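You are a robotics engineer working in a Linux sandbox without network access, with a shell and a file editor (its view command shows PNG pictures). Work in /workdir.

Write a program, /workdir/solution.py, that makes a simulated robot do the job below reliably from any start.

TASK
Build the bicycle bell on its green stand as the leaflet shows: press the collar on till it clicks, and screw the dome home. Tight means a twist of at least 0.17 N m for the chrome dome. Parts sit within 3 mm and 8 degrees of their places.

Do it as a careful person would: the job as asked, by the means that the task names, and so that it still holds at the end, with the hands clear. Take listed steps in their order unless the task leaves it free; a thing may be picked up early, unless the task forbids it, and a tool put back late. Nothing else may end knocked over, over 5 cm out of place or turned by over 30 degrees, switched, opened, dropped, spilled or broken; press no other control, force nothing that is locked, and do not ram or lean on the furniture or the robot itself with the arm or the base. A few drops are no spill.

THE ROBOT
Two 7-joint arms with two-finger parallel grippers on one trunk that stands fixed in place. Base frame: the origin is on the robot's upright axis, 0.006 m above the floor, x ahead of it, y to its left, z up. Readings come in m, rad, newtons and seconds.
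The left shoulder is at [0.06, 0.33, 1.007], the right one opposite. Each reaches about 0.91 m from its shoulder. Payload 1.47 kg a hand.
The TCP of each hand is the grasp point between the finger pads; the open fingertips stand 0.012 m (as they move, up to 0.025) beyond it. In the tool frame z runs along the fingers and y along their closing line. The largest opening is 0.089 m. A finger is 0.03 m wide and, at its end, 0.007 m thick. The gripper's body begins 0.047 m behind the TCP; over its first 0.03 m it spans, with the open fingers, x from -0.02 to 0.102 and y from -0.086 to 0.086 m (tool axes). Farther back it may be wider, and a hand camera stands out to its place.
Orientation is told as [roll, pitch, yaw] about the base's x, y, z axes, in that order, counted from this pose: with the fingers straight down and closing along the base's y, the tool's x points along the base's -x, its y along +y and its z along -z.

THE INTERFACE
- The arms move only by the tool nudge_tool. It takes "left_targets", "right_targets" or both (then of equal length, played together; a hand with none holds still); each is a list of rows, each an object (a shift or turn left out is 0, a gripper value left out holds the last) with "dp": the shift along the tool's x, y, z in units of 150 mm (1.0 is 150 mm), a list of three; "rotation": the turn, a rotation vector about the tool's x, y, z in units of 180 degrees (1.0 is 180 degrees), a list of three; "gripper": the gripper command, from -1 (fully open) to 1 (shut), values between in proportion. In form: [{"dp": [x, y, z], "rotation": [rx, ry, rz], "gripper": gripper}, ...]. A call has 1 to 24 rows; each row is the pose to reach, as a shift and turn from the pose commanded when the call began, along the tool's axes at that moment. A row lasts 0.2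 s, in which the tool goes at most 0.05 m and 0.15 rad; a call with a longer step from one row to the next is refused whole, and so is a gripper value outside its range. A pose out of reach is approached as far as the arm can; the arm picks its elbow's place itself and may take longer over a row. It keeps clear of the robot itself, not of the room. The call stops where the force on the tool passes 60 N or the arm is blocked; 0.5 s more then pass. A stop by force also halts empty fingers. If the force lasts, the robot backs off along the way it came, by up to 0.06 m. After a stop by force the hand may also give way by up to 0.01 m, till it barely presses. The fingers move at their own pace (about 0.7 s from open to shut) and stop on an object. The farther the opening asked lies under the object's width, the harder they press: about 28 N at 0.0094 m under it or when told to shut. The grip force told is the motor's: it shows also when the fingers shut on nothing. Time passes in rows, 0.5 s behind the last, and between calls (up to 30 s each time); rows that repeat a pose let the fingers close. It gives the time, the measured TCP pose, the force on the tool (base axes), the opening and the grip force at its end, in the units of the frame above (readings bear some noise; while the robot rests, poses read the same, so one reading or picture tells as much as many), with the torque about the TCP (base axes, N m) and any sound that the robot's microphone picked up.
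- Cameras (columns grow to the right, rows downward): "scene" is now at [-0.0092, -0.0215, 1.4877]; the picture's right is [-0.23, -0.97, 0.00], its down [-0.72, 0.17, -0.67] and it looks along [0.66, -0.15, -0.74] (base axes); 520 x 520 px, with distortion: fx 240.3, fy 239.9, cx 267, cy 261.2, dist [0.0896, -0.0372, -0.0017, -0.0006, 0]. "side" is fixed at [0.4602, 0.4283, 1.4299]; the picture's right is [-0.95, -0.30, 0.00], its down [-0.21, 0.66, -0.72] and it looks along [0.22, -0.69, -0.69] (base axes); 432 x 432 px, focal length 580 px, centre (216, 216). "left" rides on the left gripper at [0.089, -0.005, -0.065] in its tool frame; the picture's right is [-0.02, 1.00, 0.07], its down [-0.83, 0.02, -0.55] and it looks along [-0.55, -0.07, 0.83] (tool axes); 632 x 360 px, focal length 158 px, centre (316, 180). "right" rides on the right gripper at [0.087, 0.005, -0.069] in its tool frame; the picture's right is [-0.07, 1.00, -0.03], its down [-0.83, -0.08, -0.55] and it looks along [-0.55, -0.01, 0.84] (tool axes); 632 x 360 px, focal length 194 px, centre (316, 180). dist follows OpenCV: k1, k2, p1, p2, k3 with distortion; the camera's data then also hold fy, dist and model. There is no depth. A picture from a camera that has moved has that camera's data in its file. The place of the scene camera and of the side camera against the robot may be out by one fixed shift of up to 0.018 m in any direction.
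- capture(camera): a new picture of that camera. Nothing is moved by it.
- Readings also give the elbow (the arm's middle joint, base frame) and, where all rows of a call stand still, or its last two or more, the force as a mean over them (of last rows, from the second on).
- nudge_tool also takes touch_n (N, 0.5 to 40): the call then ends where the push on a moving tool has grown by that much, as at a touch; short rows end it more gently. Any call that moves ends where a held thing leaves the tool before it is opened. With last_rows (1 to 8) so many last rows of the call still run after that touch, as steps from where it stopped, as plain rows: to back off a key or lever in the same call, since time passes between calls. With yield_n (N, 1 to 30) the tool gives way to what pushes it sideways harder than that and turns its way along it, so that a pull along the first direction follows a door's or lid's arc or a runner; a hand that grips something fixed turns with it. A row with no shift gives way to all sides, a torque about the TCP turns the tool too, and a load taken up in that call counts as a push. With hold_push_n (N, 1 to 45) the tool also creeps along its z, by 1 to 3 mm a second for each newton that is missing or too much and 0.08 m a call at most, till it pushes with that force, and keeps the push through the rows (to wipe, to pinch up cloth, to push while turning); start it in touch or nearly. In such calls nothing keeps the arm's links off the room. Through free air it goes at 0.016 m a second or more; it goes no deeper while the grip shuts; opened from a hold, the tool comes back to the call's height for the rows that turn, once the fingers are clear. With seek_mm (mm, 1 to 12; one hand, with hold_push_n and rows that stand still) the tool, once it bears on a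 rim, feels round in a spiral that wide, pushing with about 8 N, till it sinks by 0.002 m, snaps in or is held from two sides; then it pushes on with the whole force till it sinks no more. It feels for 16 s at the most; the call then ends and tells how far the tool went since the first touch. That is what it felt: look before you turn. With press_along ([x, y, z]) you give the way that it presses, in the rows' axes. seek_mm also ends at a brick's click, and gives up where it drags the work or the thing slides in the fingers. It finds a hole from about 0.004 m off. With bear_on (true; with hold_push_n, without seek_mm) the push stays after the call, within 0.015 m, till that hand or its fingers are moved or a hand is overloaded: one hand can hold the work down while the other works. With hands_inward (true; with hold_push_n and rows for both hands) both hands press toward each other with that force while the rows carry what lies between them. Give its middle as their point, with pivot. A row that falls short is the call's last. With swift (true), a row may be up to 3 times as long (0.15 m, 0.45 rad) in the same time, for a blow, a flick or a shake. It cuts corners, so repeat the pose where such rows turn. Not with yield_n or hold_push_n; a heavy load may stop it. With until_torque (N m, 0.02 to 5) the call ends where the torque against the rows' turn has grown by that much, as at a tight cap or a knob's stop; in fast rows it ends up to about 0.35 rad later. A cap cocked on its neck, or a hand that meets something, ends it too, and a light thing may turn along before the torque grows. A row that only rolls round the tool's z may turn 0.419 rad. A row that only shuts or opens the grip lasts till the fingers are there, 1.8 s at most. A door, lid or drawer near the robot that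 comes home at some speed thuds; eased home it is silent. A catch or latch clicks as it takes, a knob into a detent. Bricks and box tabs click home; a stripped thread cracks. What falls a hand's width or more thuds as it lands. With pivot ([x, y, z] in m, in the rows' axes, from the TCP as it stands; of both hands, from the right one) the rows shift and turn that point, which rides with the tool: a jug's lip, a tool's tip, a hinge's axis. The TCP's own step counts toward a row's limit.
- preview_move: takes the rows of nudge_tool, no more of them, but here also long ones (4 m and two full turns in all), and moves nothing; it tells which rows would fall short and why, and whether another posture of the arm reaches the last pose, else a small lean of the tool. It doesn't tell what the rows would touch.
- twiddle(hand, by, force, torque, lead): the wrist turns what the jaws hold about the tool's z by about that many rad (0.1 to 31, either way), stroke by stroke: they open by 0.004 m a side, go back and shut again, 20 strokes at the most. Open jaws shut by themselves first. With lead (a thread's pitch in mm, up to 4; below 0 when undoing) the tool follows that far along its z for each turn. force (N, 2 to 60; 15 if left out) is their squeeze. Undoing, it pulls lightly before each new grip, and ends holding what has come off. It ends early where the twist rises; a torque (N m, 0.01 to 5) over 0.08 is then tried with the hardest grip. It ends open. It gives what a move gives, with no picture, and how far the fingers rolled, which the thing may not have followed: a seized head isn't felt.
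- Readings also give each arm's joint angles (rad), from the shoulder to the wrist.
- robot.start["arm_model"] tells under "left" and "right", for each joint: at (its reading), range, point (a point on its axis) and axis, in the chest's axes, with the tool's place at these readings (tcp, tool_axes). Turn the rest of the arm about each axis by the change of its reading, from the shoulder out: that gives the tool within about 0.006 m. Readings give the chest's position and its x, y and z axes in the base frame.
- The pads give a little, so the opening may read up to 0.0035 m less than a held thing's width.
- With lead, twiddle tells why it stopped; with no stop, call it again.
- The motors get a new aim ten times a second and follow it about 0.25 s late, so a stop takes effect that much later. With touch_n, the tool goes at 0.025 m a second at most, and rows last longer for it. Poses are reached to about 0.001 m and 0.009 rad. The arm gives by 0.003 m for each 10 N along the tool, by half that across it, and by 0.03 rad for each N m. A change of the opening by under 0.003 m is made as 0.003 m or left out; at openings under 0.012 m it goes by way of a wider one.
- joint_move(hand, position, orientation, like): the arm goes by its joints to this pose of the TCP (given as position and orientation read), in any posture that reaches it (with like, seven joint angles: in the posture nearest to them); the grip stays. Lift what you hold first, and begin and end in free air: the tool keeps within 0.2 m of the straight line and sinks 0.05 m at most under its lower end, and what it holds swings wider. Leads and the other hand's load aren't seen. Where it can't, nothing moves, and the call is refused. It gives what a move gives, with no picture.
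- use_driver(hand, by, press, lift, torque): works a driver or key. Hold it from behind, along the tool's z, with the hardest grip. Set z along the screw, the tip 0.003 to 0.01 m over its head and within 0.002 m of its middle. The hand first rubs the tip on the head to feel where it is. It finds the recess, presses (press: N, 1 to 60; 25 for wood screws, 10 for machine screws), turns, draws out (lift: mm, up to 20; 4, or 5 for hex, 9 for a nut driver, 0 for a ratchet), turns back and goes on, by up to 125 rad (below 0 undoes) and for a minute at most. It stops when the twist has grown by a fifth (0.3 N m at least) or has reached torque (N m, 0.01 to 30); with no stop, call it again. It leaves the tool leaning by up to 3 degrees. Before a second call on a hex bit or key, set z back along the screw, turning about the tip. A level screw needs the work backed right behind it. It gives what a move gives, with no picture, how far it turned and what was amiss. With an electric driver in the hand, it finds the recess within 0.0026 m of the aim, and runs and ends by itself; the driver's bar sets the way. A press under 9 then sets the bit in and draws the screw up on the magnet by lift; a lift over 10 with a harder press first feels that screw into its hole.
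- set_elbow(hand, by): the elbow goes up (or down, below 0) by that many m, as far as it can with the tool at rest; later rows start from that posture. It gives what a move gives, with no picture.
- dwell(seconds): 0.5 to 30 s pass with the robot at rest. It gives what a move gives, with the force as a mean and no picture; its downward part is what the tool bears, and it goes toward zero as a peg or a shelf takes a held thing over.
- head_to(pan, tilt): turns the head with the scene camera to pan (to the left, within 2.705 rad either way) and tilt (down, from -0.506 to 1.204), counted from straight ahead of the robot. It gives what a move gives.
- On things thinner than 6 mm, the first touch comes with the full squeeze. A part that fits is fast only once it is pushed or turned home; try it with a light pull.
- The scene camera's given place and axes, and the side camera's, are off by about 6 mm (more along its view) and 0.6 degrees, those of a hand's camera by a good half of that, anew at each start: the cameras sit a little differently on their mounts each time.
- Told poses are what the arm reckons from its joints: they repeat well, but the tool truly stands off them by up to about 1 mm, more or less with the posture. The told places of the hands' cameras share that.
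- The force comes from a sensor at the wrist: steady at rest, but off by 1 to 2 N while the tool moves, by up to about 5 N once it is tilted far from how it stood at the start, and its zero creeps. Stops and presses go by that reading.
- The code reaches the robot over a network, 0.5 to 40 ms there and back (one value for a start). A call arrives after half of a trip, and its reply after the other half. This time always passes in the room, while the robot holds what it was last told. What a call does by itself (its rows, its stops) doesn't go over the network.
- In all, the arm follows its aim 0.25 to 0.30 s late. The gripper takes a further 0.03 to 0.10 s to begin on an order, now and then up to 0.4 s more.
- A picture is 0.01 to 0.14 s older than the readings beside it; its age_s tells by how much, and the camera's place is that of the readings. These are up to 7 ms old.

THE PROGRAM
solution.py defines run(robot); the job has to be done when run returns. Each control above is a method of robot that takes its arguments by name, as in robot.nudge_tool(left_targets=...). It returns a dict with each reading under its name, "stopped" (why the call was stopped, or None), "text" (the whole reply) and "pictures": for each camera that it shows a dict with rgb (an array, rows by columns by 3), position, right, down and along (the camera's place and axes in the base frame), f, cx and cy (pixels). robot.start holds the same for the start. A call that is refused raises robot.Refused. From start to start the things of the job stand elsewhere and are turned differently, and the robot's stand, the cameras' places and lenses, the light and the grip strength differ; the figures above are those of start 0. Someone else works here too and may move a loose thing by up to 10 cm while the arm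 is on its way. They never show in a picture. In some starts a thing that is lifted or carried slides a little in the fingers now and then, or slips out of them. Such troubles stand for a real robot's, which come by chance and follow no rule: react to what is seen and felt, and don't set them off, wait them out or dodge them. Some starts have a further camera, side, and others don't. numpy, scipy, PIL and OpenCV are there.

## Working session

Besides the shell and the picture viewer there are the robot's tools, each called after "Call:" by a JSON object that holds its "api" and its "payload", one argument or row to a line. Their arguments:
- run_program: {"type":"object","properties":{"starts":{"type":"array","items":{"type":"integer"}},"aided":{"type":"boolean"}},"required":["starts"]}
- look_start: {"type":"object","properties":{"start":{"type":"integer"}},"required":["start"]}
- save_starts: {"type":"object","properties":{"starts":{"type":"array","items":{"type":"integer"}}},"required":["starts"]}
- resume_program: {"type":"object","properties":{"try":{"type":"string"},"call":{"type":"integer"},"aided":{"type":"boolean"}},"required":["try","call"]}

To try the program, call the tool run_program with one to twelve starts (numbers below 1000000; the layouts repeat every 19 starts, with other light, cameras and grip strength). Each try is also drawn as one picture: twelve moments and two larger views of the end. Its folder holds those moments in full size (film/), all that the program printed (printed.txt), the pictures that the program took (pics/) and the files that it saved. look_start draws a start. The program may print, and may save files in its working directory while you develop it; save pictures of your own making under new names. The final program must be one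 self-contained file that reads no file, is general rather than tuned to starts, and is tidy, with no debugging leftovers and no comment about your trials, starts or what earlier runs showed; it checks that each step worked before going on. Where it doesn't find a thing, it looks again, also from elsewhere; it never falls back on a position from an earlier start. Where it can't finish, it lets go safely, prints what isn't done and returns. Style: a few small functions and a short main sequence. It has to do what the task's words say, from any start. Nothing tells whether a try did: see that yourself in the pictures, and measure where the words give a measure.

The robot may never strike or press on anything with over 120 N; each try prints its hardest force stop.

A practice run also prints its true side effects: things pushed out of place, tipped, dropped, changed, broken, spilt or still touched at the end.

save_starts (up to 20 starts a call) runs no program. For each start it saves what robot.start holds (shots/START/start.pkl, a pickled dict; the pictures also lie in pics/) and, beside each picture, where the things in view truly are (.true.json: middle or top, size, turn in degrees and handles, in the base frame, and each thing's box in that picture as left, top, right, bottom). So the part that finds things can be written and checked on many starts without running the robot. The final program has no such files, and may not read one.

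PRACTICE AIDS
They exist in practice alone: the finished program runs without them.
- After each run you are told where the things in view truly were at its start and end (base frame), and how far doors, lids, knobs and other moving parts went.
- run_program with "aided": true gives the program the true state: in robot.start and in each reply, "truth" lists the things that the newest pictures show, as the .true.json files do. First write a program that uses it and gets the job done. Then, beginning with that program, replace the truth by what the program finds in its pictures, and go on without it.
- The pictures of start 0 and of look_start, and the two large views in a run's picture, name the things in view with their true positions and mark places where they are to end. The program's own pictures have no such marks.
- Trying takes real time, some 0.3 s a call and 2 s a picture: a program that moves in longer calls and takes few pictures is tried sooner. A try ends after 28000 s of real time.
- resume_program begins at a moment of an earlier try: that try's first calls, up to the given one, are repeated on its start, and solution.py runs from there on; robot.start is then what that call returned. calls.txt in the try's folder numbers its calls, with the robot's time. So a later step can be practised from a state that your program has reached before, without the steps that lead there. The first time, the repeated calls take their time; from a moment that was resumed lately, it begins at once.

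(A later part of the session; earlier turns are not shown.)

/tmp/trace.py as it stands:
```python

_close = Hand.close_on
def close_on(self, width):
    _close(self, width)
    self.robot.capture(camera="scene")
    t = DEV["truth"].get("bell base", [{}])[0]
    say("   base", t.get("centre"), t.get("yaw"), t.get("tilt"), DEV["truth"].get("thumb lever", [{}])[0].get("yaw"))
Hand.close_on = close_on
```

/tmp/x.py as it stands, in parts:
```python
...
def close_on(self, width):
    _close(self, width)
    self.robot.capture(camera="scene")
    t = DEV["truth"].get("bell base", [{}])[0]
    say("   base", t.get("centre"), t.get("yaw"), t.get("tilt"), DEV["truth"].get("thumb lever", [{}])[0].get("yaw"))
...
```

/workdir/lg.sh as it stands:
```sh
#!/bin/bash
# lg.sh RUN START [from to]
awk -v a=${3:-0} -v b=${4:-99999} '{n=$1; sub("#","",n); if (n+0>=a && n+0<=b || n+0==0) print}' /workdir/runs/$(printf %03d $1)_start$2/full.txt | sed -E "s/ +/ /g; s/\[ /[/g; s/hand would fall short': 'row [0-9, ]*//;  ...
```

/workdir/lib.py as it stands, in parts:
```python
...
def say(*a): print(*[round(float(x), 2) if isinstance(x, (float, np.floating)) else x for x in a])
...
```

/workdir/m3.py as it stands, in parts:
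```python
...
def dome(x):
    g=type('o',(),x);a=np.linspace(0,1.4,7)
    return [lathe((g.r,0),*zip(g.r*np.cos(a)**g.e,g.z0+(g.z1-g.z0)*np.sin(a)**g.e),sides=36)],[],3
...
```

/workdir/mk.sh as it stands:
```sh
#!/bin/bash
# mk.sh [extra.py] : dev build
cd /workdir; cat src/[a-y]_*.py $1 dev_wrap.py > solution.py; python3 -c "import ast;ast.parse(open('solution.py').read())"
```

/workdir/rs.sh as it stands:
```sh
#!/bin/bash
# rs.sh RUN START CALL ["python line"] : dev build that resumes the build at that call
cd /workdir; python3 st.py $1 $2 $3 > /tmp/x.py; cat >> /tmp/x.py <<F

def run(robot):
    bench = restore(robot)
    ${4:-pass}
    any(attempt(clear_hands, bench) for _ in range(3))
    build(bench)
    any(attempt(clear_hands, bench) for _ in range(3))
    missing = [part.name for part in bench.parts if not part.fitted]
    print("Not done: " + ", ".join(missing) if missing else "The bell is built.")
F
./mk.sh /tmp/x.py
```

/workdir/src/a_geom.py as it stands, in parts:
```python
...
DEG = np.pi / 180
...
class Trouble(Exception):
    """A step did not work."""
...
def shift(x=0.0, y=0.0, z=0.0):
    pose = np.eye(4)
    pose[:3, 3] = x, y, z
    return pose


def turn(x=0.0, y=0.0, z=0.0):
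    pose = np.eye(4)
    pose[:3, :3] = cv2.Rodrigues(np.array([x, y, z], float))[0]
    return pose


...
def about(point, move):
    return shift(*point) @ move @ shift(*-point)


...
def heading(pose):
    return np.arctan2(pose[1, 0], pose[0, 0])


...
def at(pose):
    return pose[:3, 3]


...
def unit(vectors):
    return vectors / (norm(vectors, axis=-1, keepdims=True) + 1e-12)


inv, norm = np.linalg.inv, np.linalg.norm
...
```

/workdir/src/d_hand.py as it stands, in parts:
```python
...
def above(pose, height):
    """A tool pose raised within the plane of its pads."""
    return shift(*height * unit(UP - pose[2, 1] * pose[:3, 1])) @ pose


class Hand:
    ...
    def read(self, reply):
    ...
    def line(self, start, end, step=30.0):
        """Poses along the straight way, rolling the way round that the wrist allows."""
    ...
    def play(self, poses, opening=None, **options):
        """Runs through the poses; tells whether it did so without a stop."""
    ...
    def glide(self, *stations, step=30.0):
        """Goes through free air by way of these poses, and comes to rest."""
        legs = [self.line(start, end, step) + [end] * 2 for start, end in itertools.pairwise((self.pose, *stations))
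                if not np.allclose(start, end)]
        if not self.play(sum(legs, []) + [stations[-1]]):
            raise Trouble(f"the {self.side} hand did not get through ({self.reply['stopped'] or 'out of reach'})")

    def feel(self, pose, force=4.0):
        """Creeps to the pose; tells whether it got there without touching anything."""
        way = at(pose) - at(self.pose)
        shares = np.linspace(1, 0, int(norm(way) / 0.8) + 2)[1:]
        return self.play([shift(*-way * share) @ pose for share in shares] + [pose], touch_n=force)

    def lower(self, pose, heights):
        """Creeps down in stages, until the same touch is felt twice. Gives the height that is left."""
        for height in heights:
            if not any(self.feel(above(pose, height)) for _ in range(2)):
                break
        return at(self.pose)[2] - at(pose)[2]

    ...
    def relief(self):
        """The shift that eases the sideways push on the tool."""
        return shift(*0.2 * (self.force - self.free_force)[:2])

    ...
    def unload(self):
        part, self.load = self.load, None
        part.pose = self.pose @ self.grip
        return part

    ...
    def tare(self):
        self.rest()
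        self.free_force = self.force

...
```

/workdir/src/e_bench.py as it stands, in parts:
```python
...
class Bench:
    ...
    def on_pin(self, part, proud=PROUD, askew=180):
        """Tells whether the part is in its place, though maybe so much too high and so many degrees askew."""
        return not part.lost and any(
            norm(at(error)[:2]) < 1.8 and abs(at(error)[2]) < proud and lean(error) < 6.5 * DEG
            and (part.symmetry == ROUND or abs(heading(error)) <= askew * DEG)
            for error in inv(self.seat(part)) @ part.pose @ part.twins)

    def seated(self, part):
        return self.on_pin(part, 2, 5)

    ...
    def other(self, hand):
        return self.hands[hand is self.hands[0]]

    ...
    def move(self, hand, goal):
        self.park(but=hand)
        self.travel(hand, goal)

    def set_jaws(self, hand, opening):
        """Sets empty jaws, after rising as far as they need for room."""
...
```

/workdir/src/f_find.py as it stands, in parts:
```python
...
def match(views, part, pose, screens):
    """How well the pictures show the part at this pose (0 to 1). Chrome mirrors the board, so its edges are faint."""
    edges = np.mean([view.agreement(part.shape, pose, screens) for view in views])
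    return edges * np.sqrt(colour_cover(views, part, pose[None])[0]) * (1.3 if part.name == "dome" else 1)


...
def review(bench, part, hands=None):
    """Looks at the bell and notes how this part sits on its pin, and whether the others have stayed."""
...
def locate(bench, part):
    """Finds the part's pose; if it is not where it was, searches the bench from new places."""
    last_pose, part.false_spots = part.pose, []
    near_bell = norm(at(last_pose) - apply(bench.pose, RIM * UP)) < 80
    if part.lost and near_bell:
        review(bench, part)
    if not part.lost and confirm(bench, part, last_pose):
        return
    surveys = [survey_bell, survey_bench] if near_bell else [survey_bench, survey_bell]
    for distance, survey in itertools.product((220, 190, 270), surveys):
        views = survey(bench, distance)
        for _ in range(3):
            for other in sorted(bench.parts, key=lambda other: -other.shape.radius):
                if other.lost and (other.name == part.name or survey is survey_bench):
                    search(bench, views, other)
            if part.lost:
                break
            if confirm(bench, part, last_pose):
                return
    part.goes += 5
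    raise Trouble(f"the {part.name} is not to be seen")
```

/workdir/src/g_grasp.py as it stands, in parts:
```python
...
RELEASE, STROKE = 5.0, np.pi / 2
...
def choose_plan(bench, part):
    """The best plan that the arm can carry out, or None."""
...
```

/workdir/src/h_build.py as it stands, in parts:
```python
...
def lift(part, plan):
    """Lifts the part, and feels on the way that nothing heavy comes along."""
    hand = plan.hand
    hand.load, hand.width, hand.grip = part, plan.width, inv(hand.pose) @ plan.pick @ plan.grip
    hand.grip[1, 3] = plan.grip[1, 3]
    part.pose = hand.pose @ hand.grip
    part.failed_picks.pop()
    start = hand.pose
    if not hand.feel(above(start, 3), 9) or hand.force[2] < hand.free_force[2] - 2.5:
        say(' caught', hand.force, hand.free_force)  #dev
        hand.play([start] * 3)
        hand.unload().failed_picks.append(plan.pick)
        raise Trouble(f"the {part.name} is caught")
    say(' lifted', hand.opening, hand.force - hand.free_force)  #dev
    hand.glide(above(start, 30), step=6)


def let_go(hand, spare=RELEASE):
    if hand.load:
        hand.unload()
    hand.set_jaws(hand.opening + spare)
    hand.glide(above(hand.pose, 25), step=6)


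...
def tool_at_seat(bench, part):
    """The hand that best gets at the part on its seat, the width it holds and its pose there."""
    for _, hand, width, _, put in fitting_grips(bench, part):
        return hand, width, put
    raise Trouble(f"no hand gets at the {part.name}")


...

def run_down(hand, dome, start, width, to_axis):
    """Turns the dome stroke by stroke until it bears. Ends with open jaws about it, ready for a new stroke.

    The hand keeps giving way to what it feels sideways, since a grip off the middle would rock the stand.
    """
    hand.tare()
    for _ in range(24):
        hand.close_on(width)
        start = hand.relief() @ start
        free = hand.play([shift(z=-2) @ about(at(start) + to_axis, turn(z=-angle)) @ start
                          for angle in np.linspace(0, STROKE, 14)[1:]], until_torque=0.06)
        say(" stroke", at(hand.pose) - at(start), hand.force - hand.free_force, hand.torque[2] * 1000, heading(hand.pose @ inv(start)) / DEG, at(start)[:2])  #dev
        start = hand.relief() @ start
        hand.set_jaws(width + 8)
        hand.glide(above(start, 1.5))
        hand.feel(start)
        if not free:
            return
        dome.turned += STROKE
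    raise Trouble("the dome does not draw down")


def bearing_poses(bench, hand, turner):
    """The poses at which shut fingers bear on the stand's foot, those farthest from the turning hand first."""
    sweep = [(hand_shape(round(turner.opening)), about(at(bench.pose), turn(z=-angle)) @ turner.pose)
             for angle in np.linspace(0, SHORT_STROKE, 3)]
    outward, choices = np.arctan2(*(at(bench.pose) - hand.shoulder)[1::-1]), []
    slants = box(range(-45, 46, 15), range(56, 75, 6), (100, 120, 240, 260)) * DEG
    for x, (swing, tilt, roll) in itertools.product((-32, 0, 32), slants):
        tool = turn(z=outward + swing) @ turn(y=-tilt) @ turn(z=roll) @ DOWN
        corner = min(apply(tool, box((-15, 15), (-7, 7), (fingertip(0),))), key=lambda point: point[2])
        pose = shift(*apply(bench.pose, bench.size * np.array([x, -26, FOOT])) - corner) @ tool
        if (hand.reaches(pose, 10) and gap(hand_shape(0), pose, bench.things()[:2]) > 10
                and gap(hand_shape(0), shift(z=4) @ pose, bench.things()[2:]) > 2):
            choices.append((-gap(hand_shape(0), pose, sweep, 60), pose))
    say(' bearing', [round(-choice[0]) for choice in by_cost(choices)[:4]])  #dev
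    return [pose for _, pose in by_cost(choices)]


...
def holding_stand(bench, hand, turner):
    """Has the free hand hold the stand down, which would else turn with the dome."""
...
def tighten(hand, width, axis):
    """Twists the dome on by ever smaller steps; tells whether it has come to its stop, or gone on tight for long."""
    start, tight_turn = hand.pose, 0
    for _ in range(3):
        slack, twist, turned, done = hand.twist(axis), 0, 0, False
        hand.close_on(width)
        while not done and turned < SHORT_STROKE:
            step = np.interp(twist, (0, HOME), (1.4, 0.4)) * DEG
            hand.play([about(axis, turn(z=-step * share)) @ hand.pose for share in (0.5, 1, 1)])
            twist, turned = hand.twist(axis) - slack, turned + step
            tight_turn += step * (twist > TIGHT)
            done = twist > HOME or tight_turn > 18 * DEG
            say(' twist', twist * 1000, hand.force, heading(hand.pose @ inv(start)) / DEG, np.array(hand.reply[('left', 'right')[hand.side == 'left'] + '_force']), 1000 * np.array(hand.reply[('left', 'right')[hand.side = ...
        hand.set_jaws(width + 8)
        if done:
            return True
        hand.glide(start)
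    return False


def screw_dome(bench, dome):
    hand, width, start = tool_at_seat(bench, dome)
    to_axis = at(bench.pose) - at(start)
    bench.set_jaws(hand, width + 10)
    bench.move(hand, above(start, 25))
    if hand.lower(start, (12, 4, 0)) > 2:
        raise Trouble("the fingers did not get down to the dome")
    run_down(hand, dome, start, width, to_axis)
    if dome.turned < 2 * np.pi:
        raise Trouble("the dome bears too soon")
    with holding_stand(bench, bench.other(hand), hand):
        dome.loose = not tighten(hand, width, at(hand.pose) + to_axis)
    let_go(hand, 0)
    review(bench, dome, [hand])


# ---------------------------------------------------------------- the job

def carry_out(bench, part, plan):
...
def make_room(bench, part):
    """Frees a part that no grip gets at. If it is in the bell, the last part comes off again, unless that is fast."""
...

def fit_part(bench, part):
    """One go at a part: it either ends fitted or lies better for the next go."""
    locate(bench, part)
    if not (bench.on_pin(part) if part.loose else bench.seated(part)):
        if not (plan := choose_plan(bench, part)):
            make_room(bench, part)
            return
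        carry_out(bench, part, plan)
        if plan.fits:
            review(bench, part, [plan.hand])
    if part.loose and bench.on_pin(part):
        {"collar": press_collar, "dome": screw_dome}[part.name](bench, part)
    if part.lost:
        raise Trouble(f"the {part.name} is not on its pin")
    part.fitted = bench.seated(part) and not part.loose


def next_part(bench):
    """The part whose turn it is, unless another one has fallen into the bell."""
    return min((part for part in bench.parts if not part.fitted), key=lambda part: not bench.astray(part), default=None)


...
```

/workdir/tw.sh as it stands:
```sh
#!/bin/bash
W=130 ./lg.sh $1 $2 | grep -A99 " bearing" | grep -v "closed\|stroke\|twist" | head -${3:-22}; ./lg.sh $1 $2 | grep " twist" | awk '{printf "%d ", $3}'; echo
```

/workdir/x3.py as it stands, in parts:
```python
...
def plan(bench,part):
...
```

View /workdir/runs/063_start101/film.png

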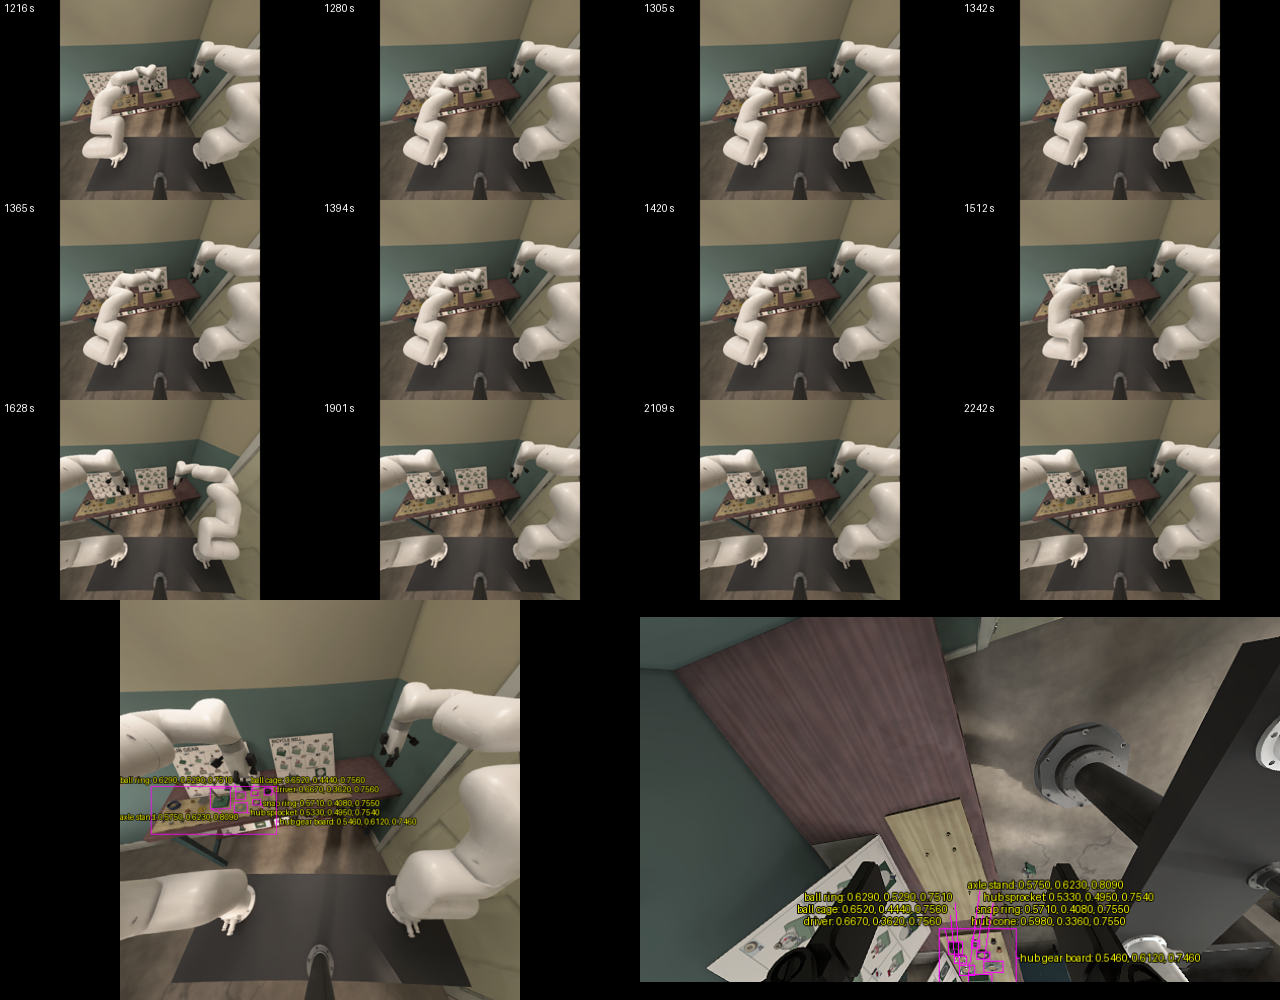

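```bash
cd /workdir && python3 - <<'E'
import glob,re,collections,numpy as np
D=collections.defaultdict(list)
for f in sorted(glob.glob('runs/0[3-6]*/full.txt')):
    if int(f[5:8])<33: continue
    part=None
    for l in open(f):
        m=re.match(r'#\d+ plan (\w+)',l)
        if m: part=m[1]
        m=re.match(r'#(\d+)\s+lifted \S+ \[(.*)\]',l)
        if m: D[part].append((float(m[2].split()[2]),f[5:-9],m[1]))
        if ' caught' in l and 'Trouble' not in l: print(f,part,l.strip())
for k,v in D.items():
    v.sort(); z=np.array([a[0] for a in v]); print(k,len(v),np.percentile(z,[5,50,95]),v[:5])
E
grep -n "turned\|\.loose" src/*.py | grep -v "#dev" | cut -c1-170; grep -n "def track_stand" -A32 src/f_find.py; grep -n "def on_pin" -A10 src/e_bench.py; grep -n "def recognise" -A30 src/f_find.py
```

```text
runs/040_start82/full.txt collar #624  caught [-0.3  0.  -4.7] [0.1 0.5 0.7]
runs/040_start82/full.txt collar #656  caught [ 0.2  0.1 -5.8] [0.  0.5 0.8]
runs/040_start82/full.txt collar #691  caught [-0.8 -0.8 -4. ] [-1.  -1.1  0.1]
runs/040_start82/full.txt collar #725  caught [-0.9 -1.3 -5.9] [-1.3 -1.2  0.4]
runs/040_start82/full.txt collar #757  caught [ 1.1 -0.1 -3.3] [0.4 0.3 0.9]
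runs/040_start82/full.txt collar #791  caught [ 0.2 -0.8 -5.6] [ 0.2 -0.1  0.8]
runs/040_start82/full.txt collar #824  caught [ 0.8  0.  -5.1] [0.3 0.  1.1]
runs/040_start82/full.txt collar #856  caught [ 0.4 -0.5 -5.3] [0.2 0.2 1.1]
runs/040_start82/full.txt collar #889  caught [ 0.8 -0.6 -5.5] [ 0.3 -0.2  1.1]
runs/040_start82/full.txt collar #922  caught [ 0.9 -0.8 -5.1] [ 0.6 -0.1  1.2]
runs/040_start82/full.txt collar #954  caught [ 1.1 -0.5 -4.9] [ 0.4 -0.3  1.3]
runs/040_start82/full.txt collar #988  caught [ 0.6 -0.5 -4.8] [ 0.3 -0.2  1.5]
runs/040_start82/full.txt collar #1021  caught [ 0.8 -0.1 -4.3] [ 0.6 -0.2  1.2]
runs/040_start82/full.txt collar #1083  caught [ 0.7 -0.3 -4.9] [ 0.8 -0.2  1.4]
spinner 80 [-0.5  0.   0.3] [(-0.8, '036_start49', '245'), (-0.7, '058_start99', '281'), (-0.5, '035_start56', '57'), (-0.5, '036_start41', '430'), (-0.5, '037_start60', '314')]
cog 51 [-0.4   0.    0.35] [(-0.7, '035_start56', '118'), (-0.7, '052_start92', '231'), (-0.4, '036_start49', '197'), (-0.4, '058_start100', '198'), (-0.3, '036_start41', '198')]
spring 52 [-0.345 -0.1    0.2  ] [(-0.5, '058_start95', '152'), (-0.4, '036_start41', '152'), (-0.4, '037_start72', '152'), (-0.3, '036_start44', '220'), (-0.3, '036_start48', '150')]
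lever 81 [-0.6 -0.2  1.3] [(-1.0, '035_start56', '1077'), (-1.0, '036_start44', '104'), (-0.9, '035_start56', '178'), (-0.8, '035_start56', '758'), (-0.6, '036_start41', '104')]
ring 102 [-0.4  -0.05  0.2 ] [(-0.5, '036_start49', '404'), (-0.4, '036_start41', '479'), (-0.4, '036_start41', '526'), (-0.4, '036_start42', '338'), (-0.4, '037_start57', '295')]
collar 50 [-0.4  0.   0.4] [(-0.5, '036_start41', '570'), (-0.5, '052_start88', '376'), (-0.4, '037_start59', '376'), (-0.4, '037_start72', '378'), (-0.3, '036_start45', '377')]
dome 104 [-0.9 -0.5 -0.1] [(-2.5, '063_start101', '151'), (-1.0, '052_start90', '480'), (-0.9, '036_start49', '597'), (-0.9, '037_start57', '520'), (-0.9, '037_start65', '603')]
src/b_kit.py:79:        self.pose, self.lost, self.fitted, self.loose = np.eye(4), True, False, name in ("collar", "dome")
src/b_kit.py:80:        self.goes, self.turned, self.false_spots, self.failed_picks = 0, 0.0, [], []
src/f_find.py:242:    turned_over = part.name == "collar" and pose[:3, 2] @ (part.pose[:3, 2] + 0.3 * UP) < 0
src/f_find.py:243:    return quality, pose @ part.flip if turned_over else pose
src/f_find.py:298:    """The pose of a part that may have turned on its pin."""
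src/h_build.py:171:        collar.loose = "snap" not in hand.reply.get("heard", "")
src/h_build.py:172:        if not collar.loose:
src/h_build.py:178:    if collar.loose and height < 1:
src/h_build.py:201:        dome.turned += STROKE
src/h_build.py:254:        slack, twist, turned, done = hand.twist(axis), 0, 0, False
src/h_build.py:256:        while not done and turned < SHORT_STROKE:
src/h_build.py:259:            twist, turned = hand.twist(axis) - slack, turned + step
src/h_build.py:278:    if dome.turned < 2 * np.pi:
src/h_build.py:281:        dome.loose = not tighten(hand, width, at(hand.pose) + to_axis)
src/h_build.py:305:    if not (mounted and bench.astray(part)) or mounted[-1].name == "collar" and not mounted[-1].loose:
src/h_build.py:318:    if not (bench.on_pin(part) if part.loose else bench.seated(part)):
src/h_build.py:325:    if part.loose and bench.on_pin(part):
src/h_build.py:329:    part.fitted = bench.seated(part) and not part.loose
268:def track_stand(bench, views):
269-    """Keeps up with the stand, which is loose, and with what is fitted on it. Tells how far it has gone."""
270-    screens = bench.things()[3:] + [(hand.load.shape, hand.pose @ hand.grip) for hand in bench.hands if hand.load]
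271-
272-    def rated(pose, *reaches):
273-        spread = np.array([1, 1, 0.001, 0.0001, 0.0001, 1]) * max(reaches, default=1)
274-        pose = fit_pose(views, bench.stand, pose, spread, (*reaches, 4, 3, 2, 2), screens)
275-        agreement = np.mean([view.agreement(bench.stand, pose, screens) for view in views]) / bench.clarity
276-        return agreement * (0.7 if norm(at(pose) - at(bench.pose)) > 40 else 1), pose
277-
278-    found = [rated(bench.pose)]
279-    if found[0][0] < 0.58 and len(views) > 1:
280-        found += [rated(shift(*(point - at(bench.pose))[:2]) @ bench.pose @ turn(z=skew * DEG), 10, 8, 8, 6, 5)
281-                  for point in [at(bench.pose), *green_patches(views)[:2]] for skew in range(-45, 46, 15)]
282-    agreement, pose = max(found, key=lambda one: one[0])
283-    way = at(pose) - at(bench.pose)
284-    say(' stand', agreement, len(found), way[:2], heading(inv(bench.pose) @ pose) / DEG)  #dev
285-    if agreement < 0.46:
286-        raise Trouble("the stand is not where it was")
287-    if len(views) == 1:
288-        pose = shift(*-way / 2) @ pose
289-    for part in bench.parts:
290-        if part.fitted:
291-            part.pose = pose @ inv(bench.pose) @ part.pose
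292-    bench.pose = pose
293-    bench.ground = Ground(bench)
294-    return norm(way)
295-
296-
297-def swivelled_pose(views, part, screens):
298-    """The pose of a part that may have turned on its pin."""
299-    poses = np.array([part.pose @ turn(z=angle * DEG) for angle in sorted(range(-90, 90, 3), key=abs)])
300-    covers = colour_cover(views, part, poses)
52:    def on_pin(self, part, proud=PROUD, askew=180):
53-        """Tells whether the part is in its place, though maybe so much too high and so many degrees askew."""
54-        return not part.lost and any(
55-            norm(at(error)[:2]) < 1.8 and abs(at(error)[2]) < proud and lean(error) < 6.5 * DEG
56-            and (part.symmetry == ROUND or abs(heading(error)) <= askew * DEG)
57-            for error in inv(self.seat(part)) @ part.pose @ part.twins)
58-
59-    def seated(self, part):
60-        return self.on_pin(part, 2, 5)
61-
62-    def astray(self, part):
206:def recognise(bench, views, part, spot):
207-    """How well the part is seen near the spot, and its pose."""
208-    screens = bench.things(part)[1:]
209-
210-    def standing(pose):
211-        pose = fit_pose(views, part.shape, pose, [2, 2, 0.1, 0.001, 0.001, 10], screens=screens)
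212-        return 1.15 * match(views, part, pose, screens), pose
213-
214-    def lying(pose):
215-        for reaches in ((5, 4, 3, 2), (3, 2, 2)):
216-            skin = apply(pose, part.shape.sparse)
217-            pose = shift(z=-max(0, np.min(skin[:, 2] - bench.ground.under(skin)))) @ pose
218-            pose = fit_pose(views, part.shape, pose, [2, 2, 0.2, 5, 5, 10], reaches, screens)
219-        return match(views, part, pose, screens), pose
220-
221-    def free(pose):
222-        inside = [shape.distances(apply(inv(place) @ pose, part.flesh)) < -0.5 for shape, place in bench.things(part)]
223-        return np.any(inside, axis=0).mean() < 0.5 and all(
224-            norm(apply(pose, part.shape.middle) - other.middle()) > 10
225-            for other in bench.parts if other.name == part.name and other is not part and not other.lost)
226-
227-    seats = [bench.seat(part) @ shift(z=height) for height in ((0, 3) if part.name == "dome" else (0,))]
228-    upright = [place for place in seats + bench.pegs(part) if norm(at(place) - spot) < 22]
229-    upright += list(climb(bench, views, part, spot, 0, 30)[:6:2])
230-    tipped = distinct(part, climb(bench, views, part, spot, 0.1, 40), 2)
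231-    if part.name == "dome":
232-        middle = apply(tipped[0], part.shape.middle)
233-        tipped = [lowest_pose(bench, part, middle + offset) for offset in box((-6, 0, 6), (-6, 0, 6), (0,))]
234-        tipped += [shift(*at(pose)[:2], bench.ground.under(at(pose))) @ part.flip for pose in tipped]
235-    else:
236-        tipped += distinct(part, climb(bench, views, part, spot, 1, 200), 10)
```

```bash
cd /workdir && python3 - <<'E'
p='src/h_build.py'; s=open(p).read()
def between(a,b,new):
    global s
    s=s[:s.index(a)]+new+s[s.index(b):]
def sub(a,b):
    global s
    assert s.count(a)==1,(a,s.count(a))
    s=s.replace(a,b)
sub('''    if not hand.feel(above(start, 3), 9) or hand.force[2] < hand.free_force[2] - 2.5:
        say(' caught', hand.force, hand.free_force)  #dev
        hand.play([start] * 3)
        hand.unload().failed_picks.append(plan.pick)
        raise Trouble(f"the {part.name} is caught")
    say(' lifted', hand.opening, hand.force - hand.free_force)  #dev
''','''    for height in (3, 7):
        if not hand.feel(above(start, height), 9) or hand.force[2] < hand.free_force[2] - 1.8:
            say(' caught', hand.force, hand.free_force)  #dev
            hand.play(hand.line(hand.pose, start, 1) + [start] * 2)
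            hand.unload().failed_picks.append(plan.pick)
            raise Trouble(f"the {part.name} is caught")
        say(' lifted', hand.opening, hand.force - hand.free_force)  #dev
''')
between('def run_down','def bearing_poses','''def centring(hand, aim):
    """The shift from the aim to the middle of a fixed thing in the jaws, as far as they feel it."""
    across = unit(hand.pose[:3, 1] * (1, 1, 0))
    return shift(*across * (across @ (at(hand.relief() @ hand.pose) - at(aim))))


def run_down(hand, dome, start, width, to_axis):
    """Turns the dome stroke by stroke until it bears. The hand keeps to its middle, or the stand would walk."""
    hand.tare()
    for _ in range(24):
        hand.close_on(width)
        say(" stroke from", at(hand.pose) - at(start), at(centring(hand, start)))  #dev
        start = centring(hand, start) @ start
        stroke = [shift(z=-1.2) @ about(at(start) + to_axis, turn(z=-angle)) @ start
                  for angle in np.linspace(0, STROKE, 14)[1:]]
        free = hand.play(stroke, until_torque=0.06)
        say(" stroke", at(hand.pose) - at(start), hand.force - hand.free_force, hand.torque[2] * 1000, heading(hand.pose @ inv(start)) / DEG, at(start)[:2])  #dev
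        if not free:
            return
        start = centring(hand, stroke[-1]) @ start
        dome.turned += STROKE
        hand.set_jaws(width + 8)
        hand.glide(above(start, 1.5))
        hand.feel(start)
    raise Trouble("the dome does not draw down")


''')
between('def screw_dome','# ---------------------------------------------------------------- the job','''def straddle(bench, dome):
    """Brings open jaws down about the dome on the bell. Gives the hand, the width to hold and the pose aimed at."""
    hand, width, start = tool_at_seat(bench, dome)
    bench.set_jaws(hand, width + 10)
    bench.move(hand, above(start, 25))
    if hand.lower(start, (12, 4, 0)) > 2:
        raise Trouble("the fingers did not get down to the dome")
    return hand, width, start


def screw_dome(bench, dome):
    hand, width, start = straddle(bench, dome)
    run_down(hand, dome, start, width, at(bench.pose) - at(start))
    let_go(hand, 8)
    if dome.turned < 2 * np.pi:
        raise Trouble("the dome bears too soon")
    dome.captive = True
    review(bench, dome, [hand])


def tighten_dome(bench, dome):
    hand, width, _ = straddle(bench, dome)
    with holding_stand(bench, bench.other(hand), hand):
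        dome.loose = not tighten(hand, width, at(bench.pose))
    let_go(hand, 0)
    review(bench, dome, [hand])


''')
sub('''        collar.loose = "snap" not in hand.reply.get("heard", "")
        if not collar.loose:
            break
''','''        if "snap" in hand.reply.get("heard", ""):
            collar.loose, collar.captive = False, True
            break
''')
sub('''or mounted[-1].name == "collar" and not mounted[-1].loose:''','''or mounted[-1].captive:''')
between('def fit_part','def next_part','''def put_on(bench, part):
    """Brings the part onto its pin, or to where it lies better for the next go."""
    locate(bench, part)
    if bench.on_pin(part) if part.loose else bench.seated(part):
        return
    if not (plan := choose_plan(bench, part)):
        make_room(bench, part)
        return
    carry_out(bench, part, plan)
    if plan.fits:
        review(bench, part, [plan.hand])


def fit_part(bench, part):
    """One go at a part: it either ends fitted or is a step nearer to that."""
    if part.captive:
        review(bench, part)
    else:
        put_on(bench, part)
        if part.loose and bench.on_pin(part):
            {"collar": press_collar, "dome": screw_dome}[part.name](bench, part)
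    if part.loose and part.captive and bench.on_pin(part):
        tighten_dome(bench, part)
    if part.lost:
        raise Trouble(f"the {part.name} is not on its pin")
    part.fitted = bench.seated(part) and not part.loose


''')
open(p,'w').write(s)
p='src/b_kit.py'; s=open(p).read()
sub("self.goes, self.turned, self.false_spots, self.failed_picks = 0, 0.0, [], []","self.captive, self.goes, self.turned, self.false_spots, self.failed_picks = False, 0, 0.0, [], []")
open(p,'w').write(s)
p='src/f_find.py'; s=open(p).read()
sub("    if part.lost and near_bell:\n","    if near_bell and (part.lost or part.turned):\n")
open(p,'w').write(s)
E
grep -n "loose\|turned" st.py | cut -c1-220; grep -n "def move" -A22 src/e_bench.py; grep -n "def inspect" -A45 src/e_bench.py; sed -n 66,84p src/b_kit.py
```

```text
15:    for p,T,f in zip(b.parts,d['parts'],d['fitted']): p.pose=np.eye(4) if T is None else T;p.lost=T is None;p.fitted=f;p.loose=p.loose and not f
141:    def move(self, hand, goal):
142-        self.park(but=hand)
143-        self.travel(hand, goal)
144-
145-    def set_jaws(self, hand, opening):
146-        """Sets empty jaws, after rising as far as they need for room."""
147-        sweep = [hand_shape(width) for width in {round(width) for width in np.linspace(opening, hand.opening, 8)}]
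148-        for height in range(0, 150, 15):
149-            pose = hand.raised(hand.pose, at(hand.pose)[2] + height)
150-            if all(gap(shape, pose, self.things()) > 8 for shape in sweep):
151-                break
152-        if height:
153-            hand.glide(pose)
154-        hand.set_jaws(opening)
155-
156-    def viewpoint(self, hand, target, distance, roll, pitch=0):
157-        """The best pose with this roll from which the hand's camera sees the target, or None."""
158-        outward = turn(z=np.arctan2(*(target - hand.shoulder)[1::-1]))
159-        choices = itertools.product((0, 20, 45, 80, 130), (0, 12, 24, 36), (20, 35, 8))
160-        for farther, tilt, dip in sorted(choices, key=lambda c: c[0] + c[1] + abs(c[2] - 20)):
161-            sight = apply(turn(y=-dip * DEG), (0, 0, distance + farther))
162-            pose = (shift(*target) @ outward @ turn(y=-tilt * DEG) @ turn(z=roll + np.pi) @ turn(y=pitch * DEG)
163-                    @ DOWN @ shift(*-at(hand.mount) - sight))
180:    def inspect(self, target, distance=115, count=3, hands=None, pitch=0, least=1):
181-        """Pictures of a place from different sides."""
182-        hand = min(hands or self.hands, key=lambda hand: (not hand.load, norm(target - hand.shoulder)))
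183-        self.park(but=hand)
184-        if not hand.load:
185-            self.set_jaws(hand, OPEN)
186-        poses = [self.viewpoint(hand, target, distance, roll, pitch) for roll in np.linspace(-2.3, 2.3, 11)]
187-        poses = [pose for pose in poses if pose is not None]
188-        sights = np.array([apply(pose, at(hand.mount)) - target for pose in poses]).reshape(-1, 3)
189-        costs, views = norm(sights, axis=1), []
190-        for _ in poses:
191-            best = np.argmin(costs + [6 * abs(hand.wrist(pose)[1] - hand.wrist(hand.pose)[1]) for pose in poses])
192-            views += self.look_from(hand, poses[best])
193-            costs += 200 * (0.6 - norm(unit(sights) - unit(sights[best]), axis=1)).clip(0)
194-            if len(views) == count:
195-                break
196-        if len(views) < least:
197-            raise Trouble("a place cannot be seen")
198-        return views
    and slack how far it slides down by itself. Twins are the moves that leave the part looking as it did.
    """

    def __init__(self, name, size, solids, bore, holds, seat, entry, slack=0.0, symmetry=ROUND, reversible=False):
        self.name, self.symmetry, self.entry, self.slack = name, symmetry, size * entry, slack
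        self.shape = Shape(solids, [circle(*bore)] if bore else [], size=size, step=3 if name == "dome" else 1.2)
        self.holds = [(shift(*size * np.array(point)) @ frame, size * width) for point, frame, width in holds]
        self.seat = shift(*size * np.array(seat[:3])) @ turn(z=seat[3] * DEG)
        self.flip = about(self.shape.middle, turn(x=np.pi))
        self.twins = [turn(z=2 * np.pi * n / symmetry) @ over
                      for over in (np.eye(4), self.flip)[:1 + reversible] for n in range(symmetry)]
        cloud = CHANCE.uniform(self.shape.sparse.min(0), self.shape.sparse.max(0), (1500, 3))
        self.flesh = cloud[self.shape.distances(cloud) < 0][:100]
        self.pose, self.lost, self.fitted, self.loose = np.eye(4), True, False, name in ("collar", "dome")
        self.captive, self.goes, self.turned, self.false_spots, self.failed_picks = False, 0, 0.0, [], []

    def middle(self):
        return apply(self.pose, self.shape.middle)
```

```bash
cd /workdir && sed -i 's/p.fitted=f;p.loose=p.loose and not f/p.fitted=f;p.captive=p.loose and f;p.loose=p.loose and not f/' st.py && ./rs.sh 58 101 583; cat /tmp/trace.py >> /tmp/x.py; cat >> /tmp/x.py <<'F'
_run_down = run_down
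def run_down(hand, dome, start, width, to_axis):
    start = shift(4, 1, 0) @ start
    hand.glide(start)
    _run_down(hand, dome, start, width, to_axis)
F
./mk.sh /tmp/x.py
```

```text
(no output)
```

Call:
{"api": "resume_program", "payload": {
  "try": "058_start101",
  "call": 583,
  "aided": true
}}

```text
start 101: the program ran to its end; ended at 1556 s after 170 calls; force stops 0; side effects: none; picture: runs/065_start101/film.png
truly, at the start (base frame, m): thumb lever middle [0.596, -0.027, 0.745], turned -37.0 degrees; cog middle [0.624, 0.099, 0.754], turned -112.0 degrees; spinner middle [0.75, 0.079, 0.754], turned -101.0 degrees; chrome dome middle [0.788, -0.123, 0.755], turned 61.0 degrees; black lock nut middle [0.537, 0.322, 0.754], turned -77.0 degrees; lock washer middle [0.515, 0.375, 0.755], turned -77.0 degrees; hub cone middle [0.598, 0.336, 0.755], turned -77.0 degrees; snap ring middle [0.571, 0.408, 0.755], turned -77.0 degrees; bell base middle [0.678, 0.029, 0.786], turned -76.0 degrees; driver middle [0.667, 0.362, 0.756], turned -77.0 degrees; bicycle bell board middle [0.675, 0.028, 0.744], turned -76.0 degrees
truly, at the end (base frame, m): thumb lever middle [0.658, 0.034, 0.813], turned -78.0 degrees; chrome dome middle [0.68, 0.03, 0.821], turned 0.0 degrees; black lock nut middle [0.537, 0.322, 0.754], turned -77.0 degrees; lock washer middle [0.515, 0.375, 0.755], turned -77.0 degrees; hub cone middle [0.598, 0.336, 0.755], turned -77.0 degrees; snap ring middle [0.571, 0.408, 0.755], turned -77.0 degrees; hub sprocket middle [0.533, 0.495, 0.754], turned -77.0 degrees; driver middle [0.667, 0.362, 0.756], turned -77.0 degrees; ball cage middle [0.652, 0.444, 0.756], turned -77.0 degrees; ball ring middle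 [0.629, 0.529, 0.751], turned -77.0 degrees; hub gear board middle [0.546, 0.612, 0.746], turned -77.0 degrees; axle stand middle [0.575, 0.623, 0.809], turned -77.0 degrees
The bell is built.
```

```bash
cd /workdir && W=130 ./lg.sh 65 101 | grep -v "twist\|sideways\|closed"; ./tw.sh 65 101 0
```

```text
#18 confirm dome 0.86 [-1.1 0.5 68.5] lean 0 | true d [0.4 0.4 -1. ] tilt 0
#27 base [0.678, 0.029, 0.786] -76.0 0 -76.0
#27 stroke from [0. 0.75 0.29] [-0.25 0.63 0. ]
#28 stroke [-1.94 -4.17 0.29] [-2.7 -3.8 3.6] 30.0 -90.29 [683.32 30.05]
#33 base [0.678, 0.029, 0.786] -77.0 0 -77.0
#33 stroke from [-0.71 0.35 0.79] [-0.41 1.02 0. ]
#34 stroke [0.21 0.14 0.69] [-2.2 1.3 3.4] 10.0 -89.78 [679.07 29.54]
#39 base [0.678, 0.029, 0.786] -77.0 0 -77.0
#39 stroke from [0.27 -0.54 0.39] [0.23 -0.56 0. ]
#40 stroke [0.04 0.32 0.29] [-0.8 0.5 2.9] 20.0 -90.06 [679.24 28.95]
#45 base [0.678, 0.029, 0.786] -77.0 0 -77.0
#45 stroke from [0.1 0.11 0.49] [-0.03 0.07 0. ]
#46 stroke [0.22 0.24 0.29] [-1.2 0.9 3.6] 30.0 -89.66 [679.25 29.04]
#51 base [0.678, 0.03, 0.786] -77.0 0 -77.0
#51 stroke from [0.29 0.48 0.49] [0.05 -0.12 0. ]
#52 stroke [-0.36 0.1 0.49] [2.6 0.4 3.3] 30.0 -90.46 [679.43 28.97]
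#57 base [0.678, 0.03, 0.786] -77.0 0 -77.0
#57 stroke from [-0.26 0.32 -0.51] [-0.15 0.36 0. ]
#58 stroke [-0.21 -0.04 -0.71] [0.7 -0.3 1.4] 30.0 -89.78 [679.49 29.42]
#63 base [0.678, 0.03, 0.786] -77.0 0 -77.0
#63 stroke from [-0.51 -0.2 -0.31] [-0. 0.01 0. ]
#64 stroke [-0.21 0.59 -0.41] [-4.1 0.4 2.3] 20.0 -89.95 [679.39 29.39]
#69 base [0.678, 0.03, 0.786] -77.0 0 -77.0
#69 stroke from [0.14 0.16 0.59] [-0.03 0.08 -0. ]
#70 stroke [0.38 0.67 0.19] [1. 1.2 2.8] 30.0 -89.83 [678.7 29.2]
#75 base [0.678, 0.03, 0.786] -77.0 0 -77.0
#75 stroke from [0.46 0.04 -0.01] [0.15 -0.38 -0. ]
#76 stroke [-0.09 -0.18 -0.31] [-0.1 0.3 3. ] 30.0 -90.35 [679.67 29.16]
#81 base [0.678, 0.03, 0.786] -77.0 0 -77.0
#81 stroke from [0.15 0.27 0.39] [-0.08 0.19 -0. ]
#82 stroke [0.22 -0.12 0.19] [-1.5 0.5 3.6] 20.0 -90.06 [679.45 29.29]
#87 base [0.678, 0.03, 0.786] -77.0 0 -77.0
#87 stroke from [-0. 0.11 -0.11] [-0.04 0.11 0. ]
#88 stroke [-0.06 0.1 -0.21] [-0.9 0.5 2.4] 10.0 -90.18 [679.34 29.37]
#93 base [0.678, 0.03, 0.786] -77.0 0 -77.0
#93 stroke from [-0.32 -0.14 0.19] [0.01 -0.02 0. ]
 #94 nudge_tool row 13: the torque grew by the amount asked; the commanded pose is {} 
#94 stroke [0.37 0.18 -0.01] [-0.3 0.4 0.5] -50.0 -78.37 [679.21 29.3 ]
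#107 stand 0.99 1 [0.16 0.48] -1.04
#107 review dome [0.72 0.64 0.44 0.26 0.2 0.18 0.14] [-0.14 0.14 -0.34] -0.38 [-1.5 0.6 65.2] lean 0 | true d [0.5 1. 0.3] tilt 0
#107 lever -1.06 0.39 True
#113 bearing [22, 22, 22, 21]
 #120 nudge_tool row 9: touch {} 
#128 bears -78.0 [0.24 0.58 0.24] [-1.4 -0.7 21.9] 0.0 [-2.04 0.43 0.3 ]
#130 base [0.679, 0.03, 0.786] -78.0 0 -78.0
#147 eased [-4.66 -2.52 -0.46] [1.7 1.6 2.1] 0.0 [-0.22 0.12 -0.06]
#148 up [-5.36 -2.92 3.54] [0.7 0.2 -0.5]
#163 stand 1.05 1 [0.54 -0.05] -0.91
#163 review dome [0.72 0.66 0.45 0.27 0.23 0.19 0.15] [0.17 0.34 0.25] -0.97 [-1.6 1.4 65.8] lean 0 | true d [-0.3 0.8 -0.3] tilt 
#163 lever -0.89 0.36 True
The bell is built.
82 81 70 101 91 110 90 110 120 110 120 100 109 89 520 
```

```bash
cd /workdir && grep -l crack runs/*/full.txt | head -3; cat runs/05[28]*/full.txt runs/06*/full.txt | grep " twist " | awk '{print int($3)}' | sort -n | tail -8 | tr '\n' ' '; sed -i 's/np.interp(twist, (0, HOME), (1.4, 0.4))/np.interp(twist, (0, HOME), (1, 0.4))/; /stroke from/d' src/h_build.py; ./fin.sh; ./mk.sh
```

```text
520 529 537 550 570 591 649 711 unused {'run', '_', '__init__'}
undefined {'trouble'}
1895 lines
```

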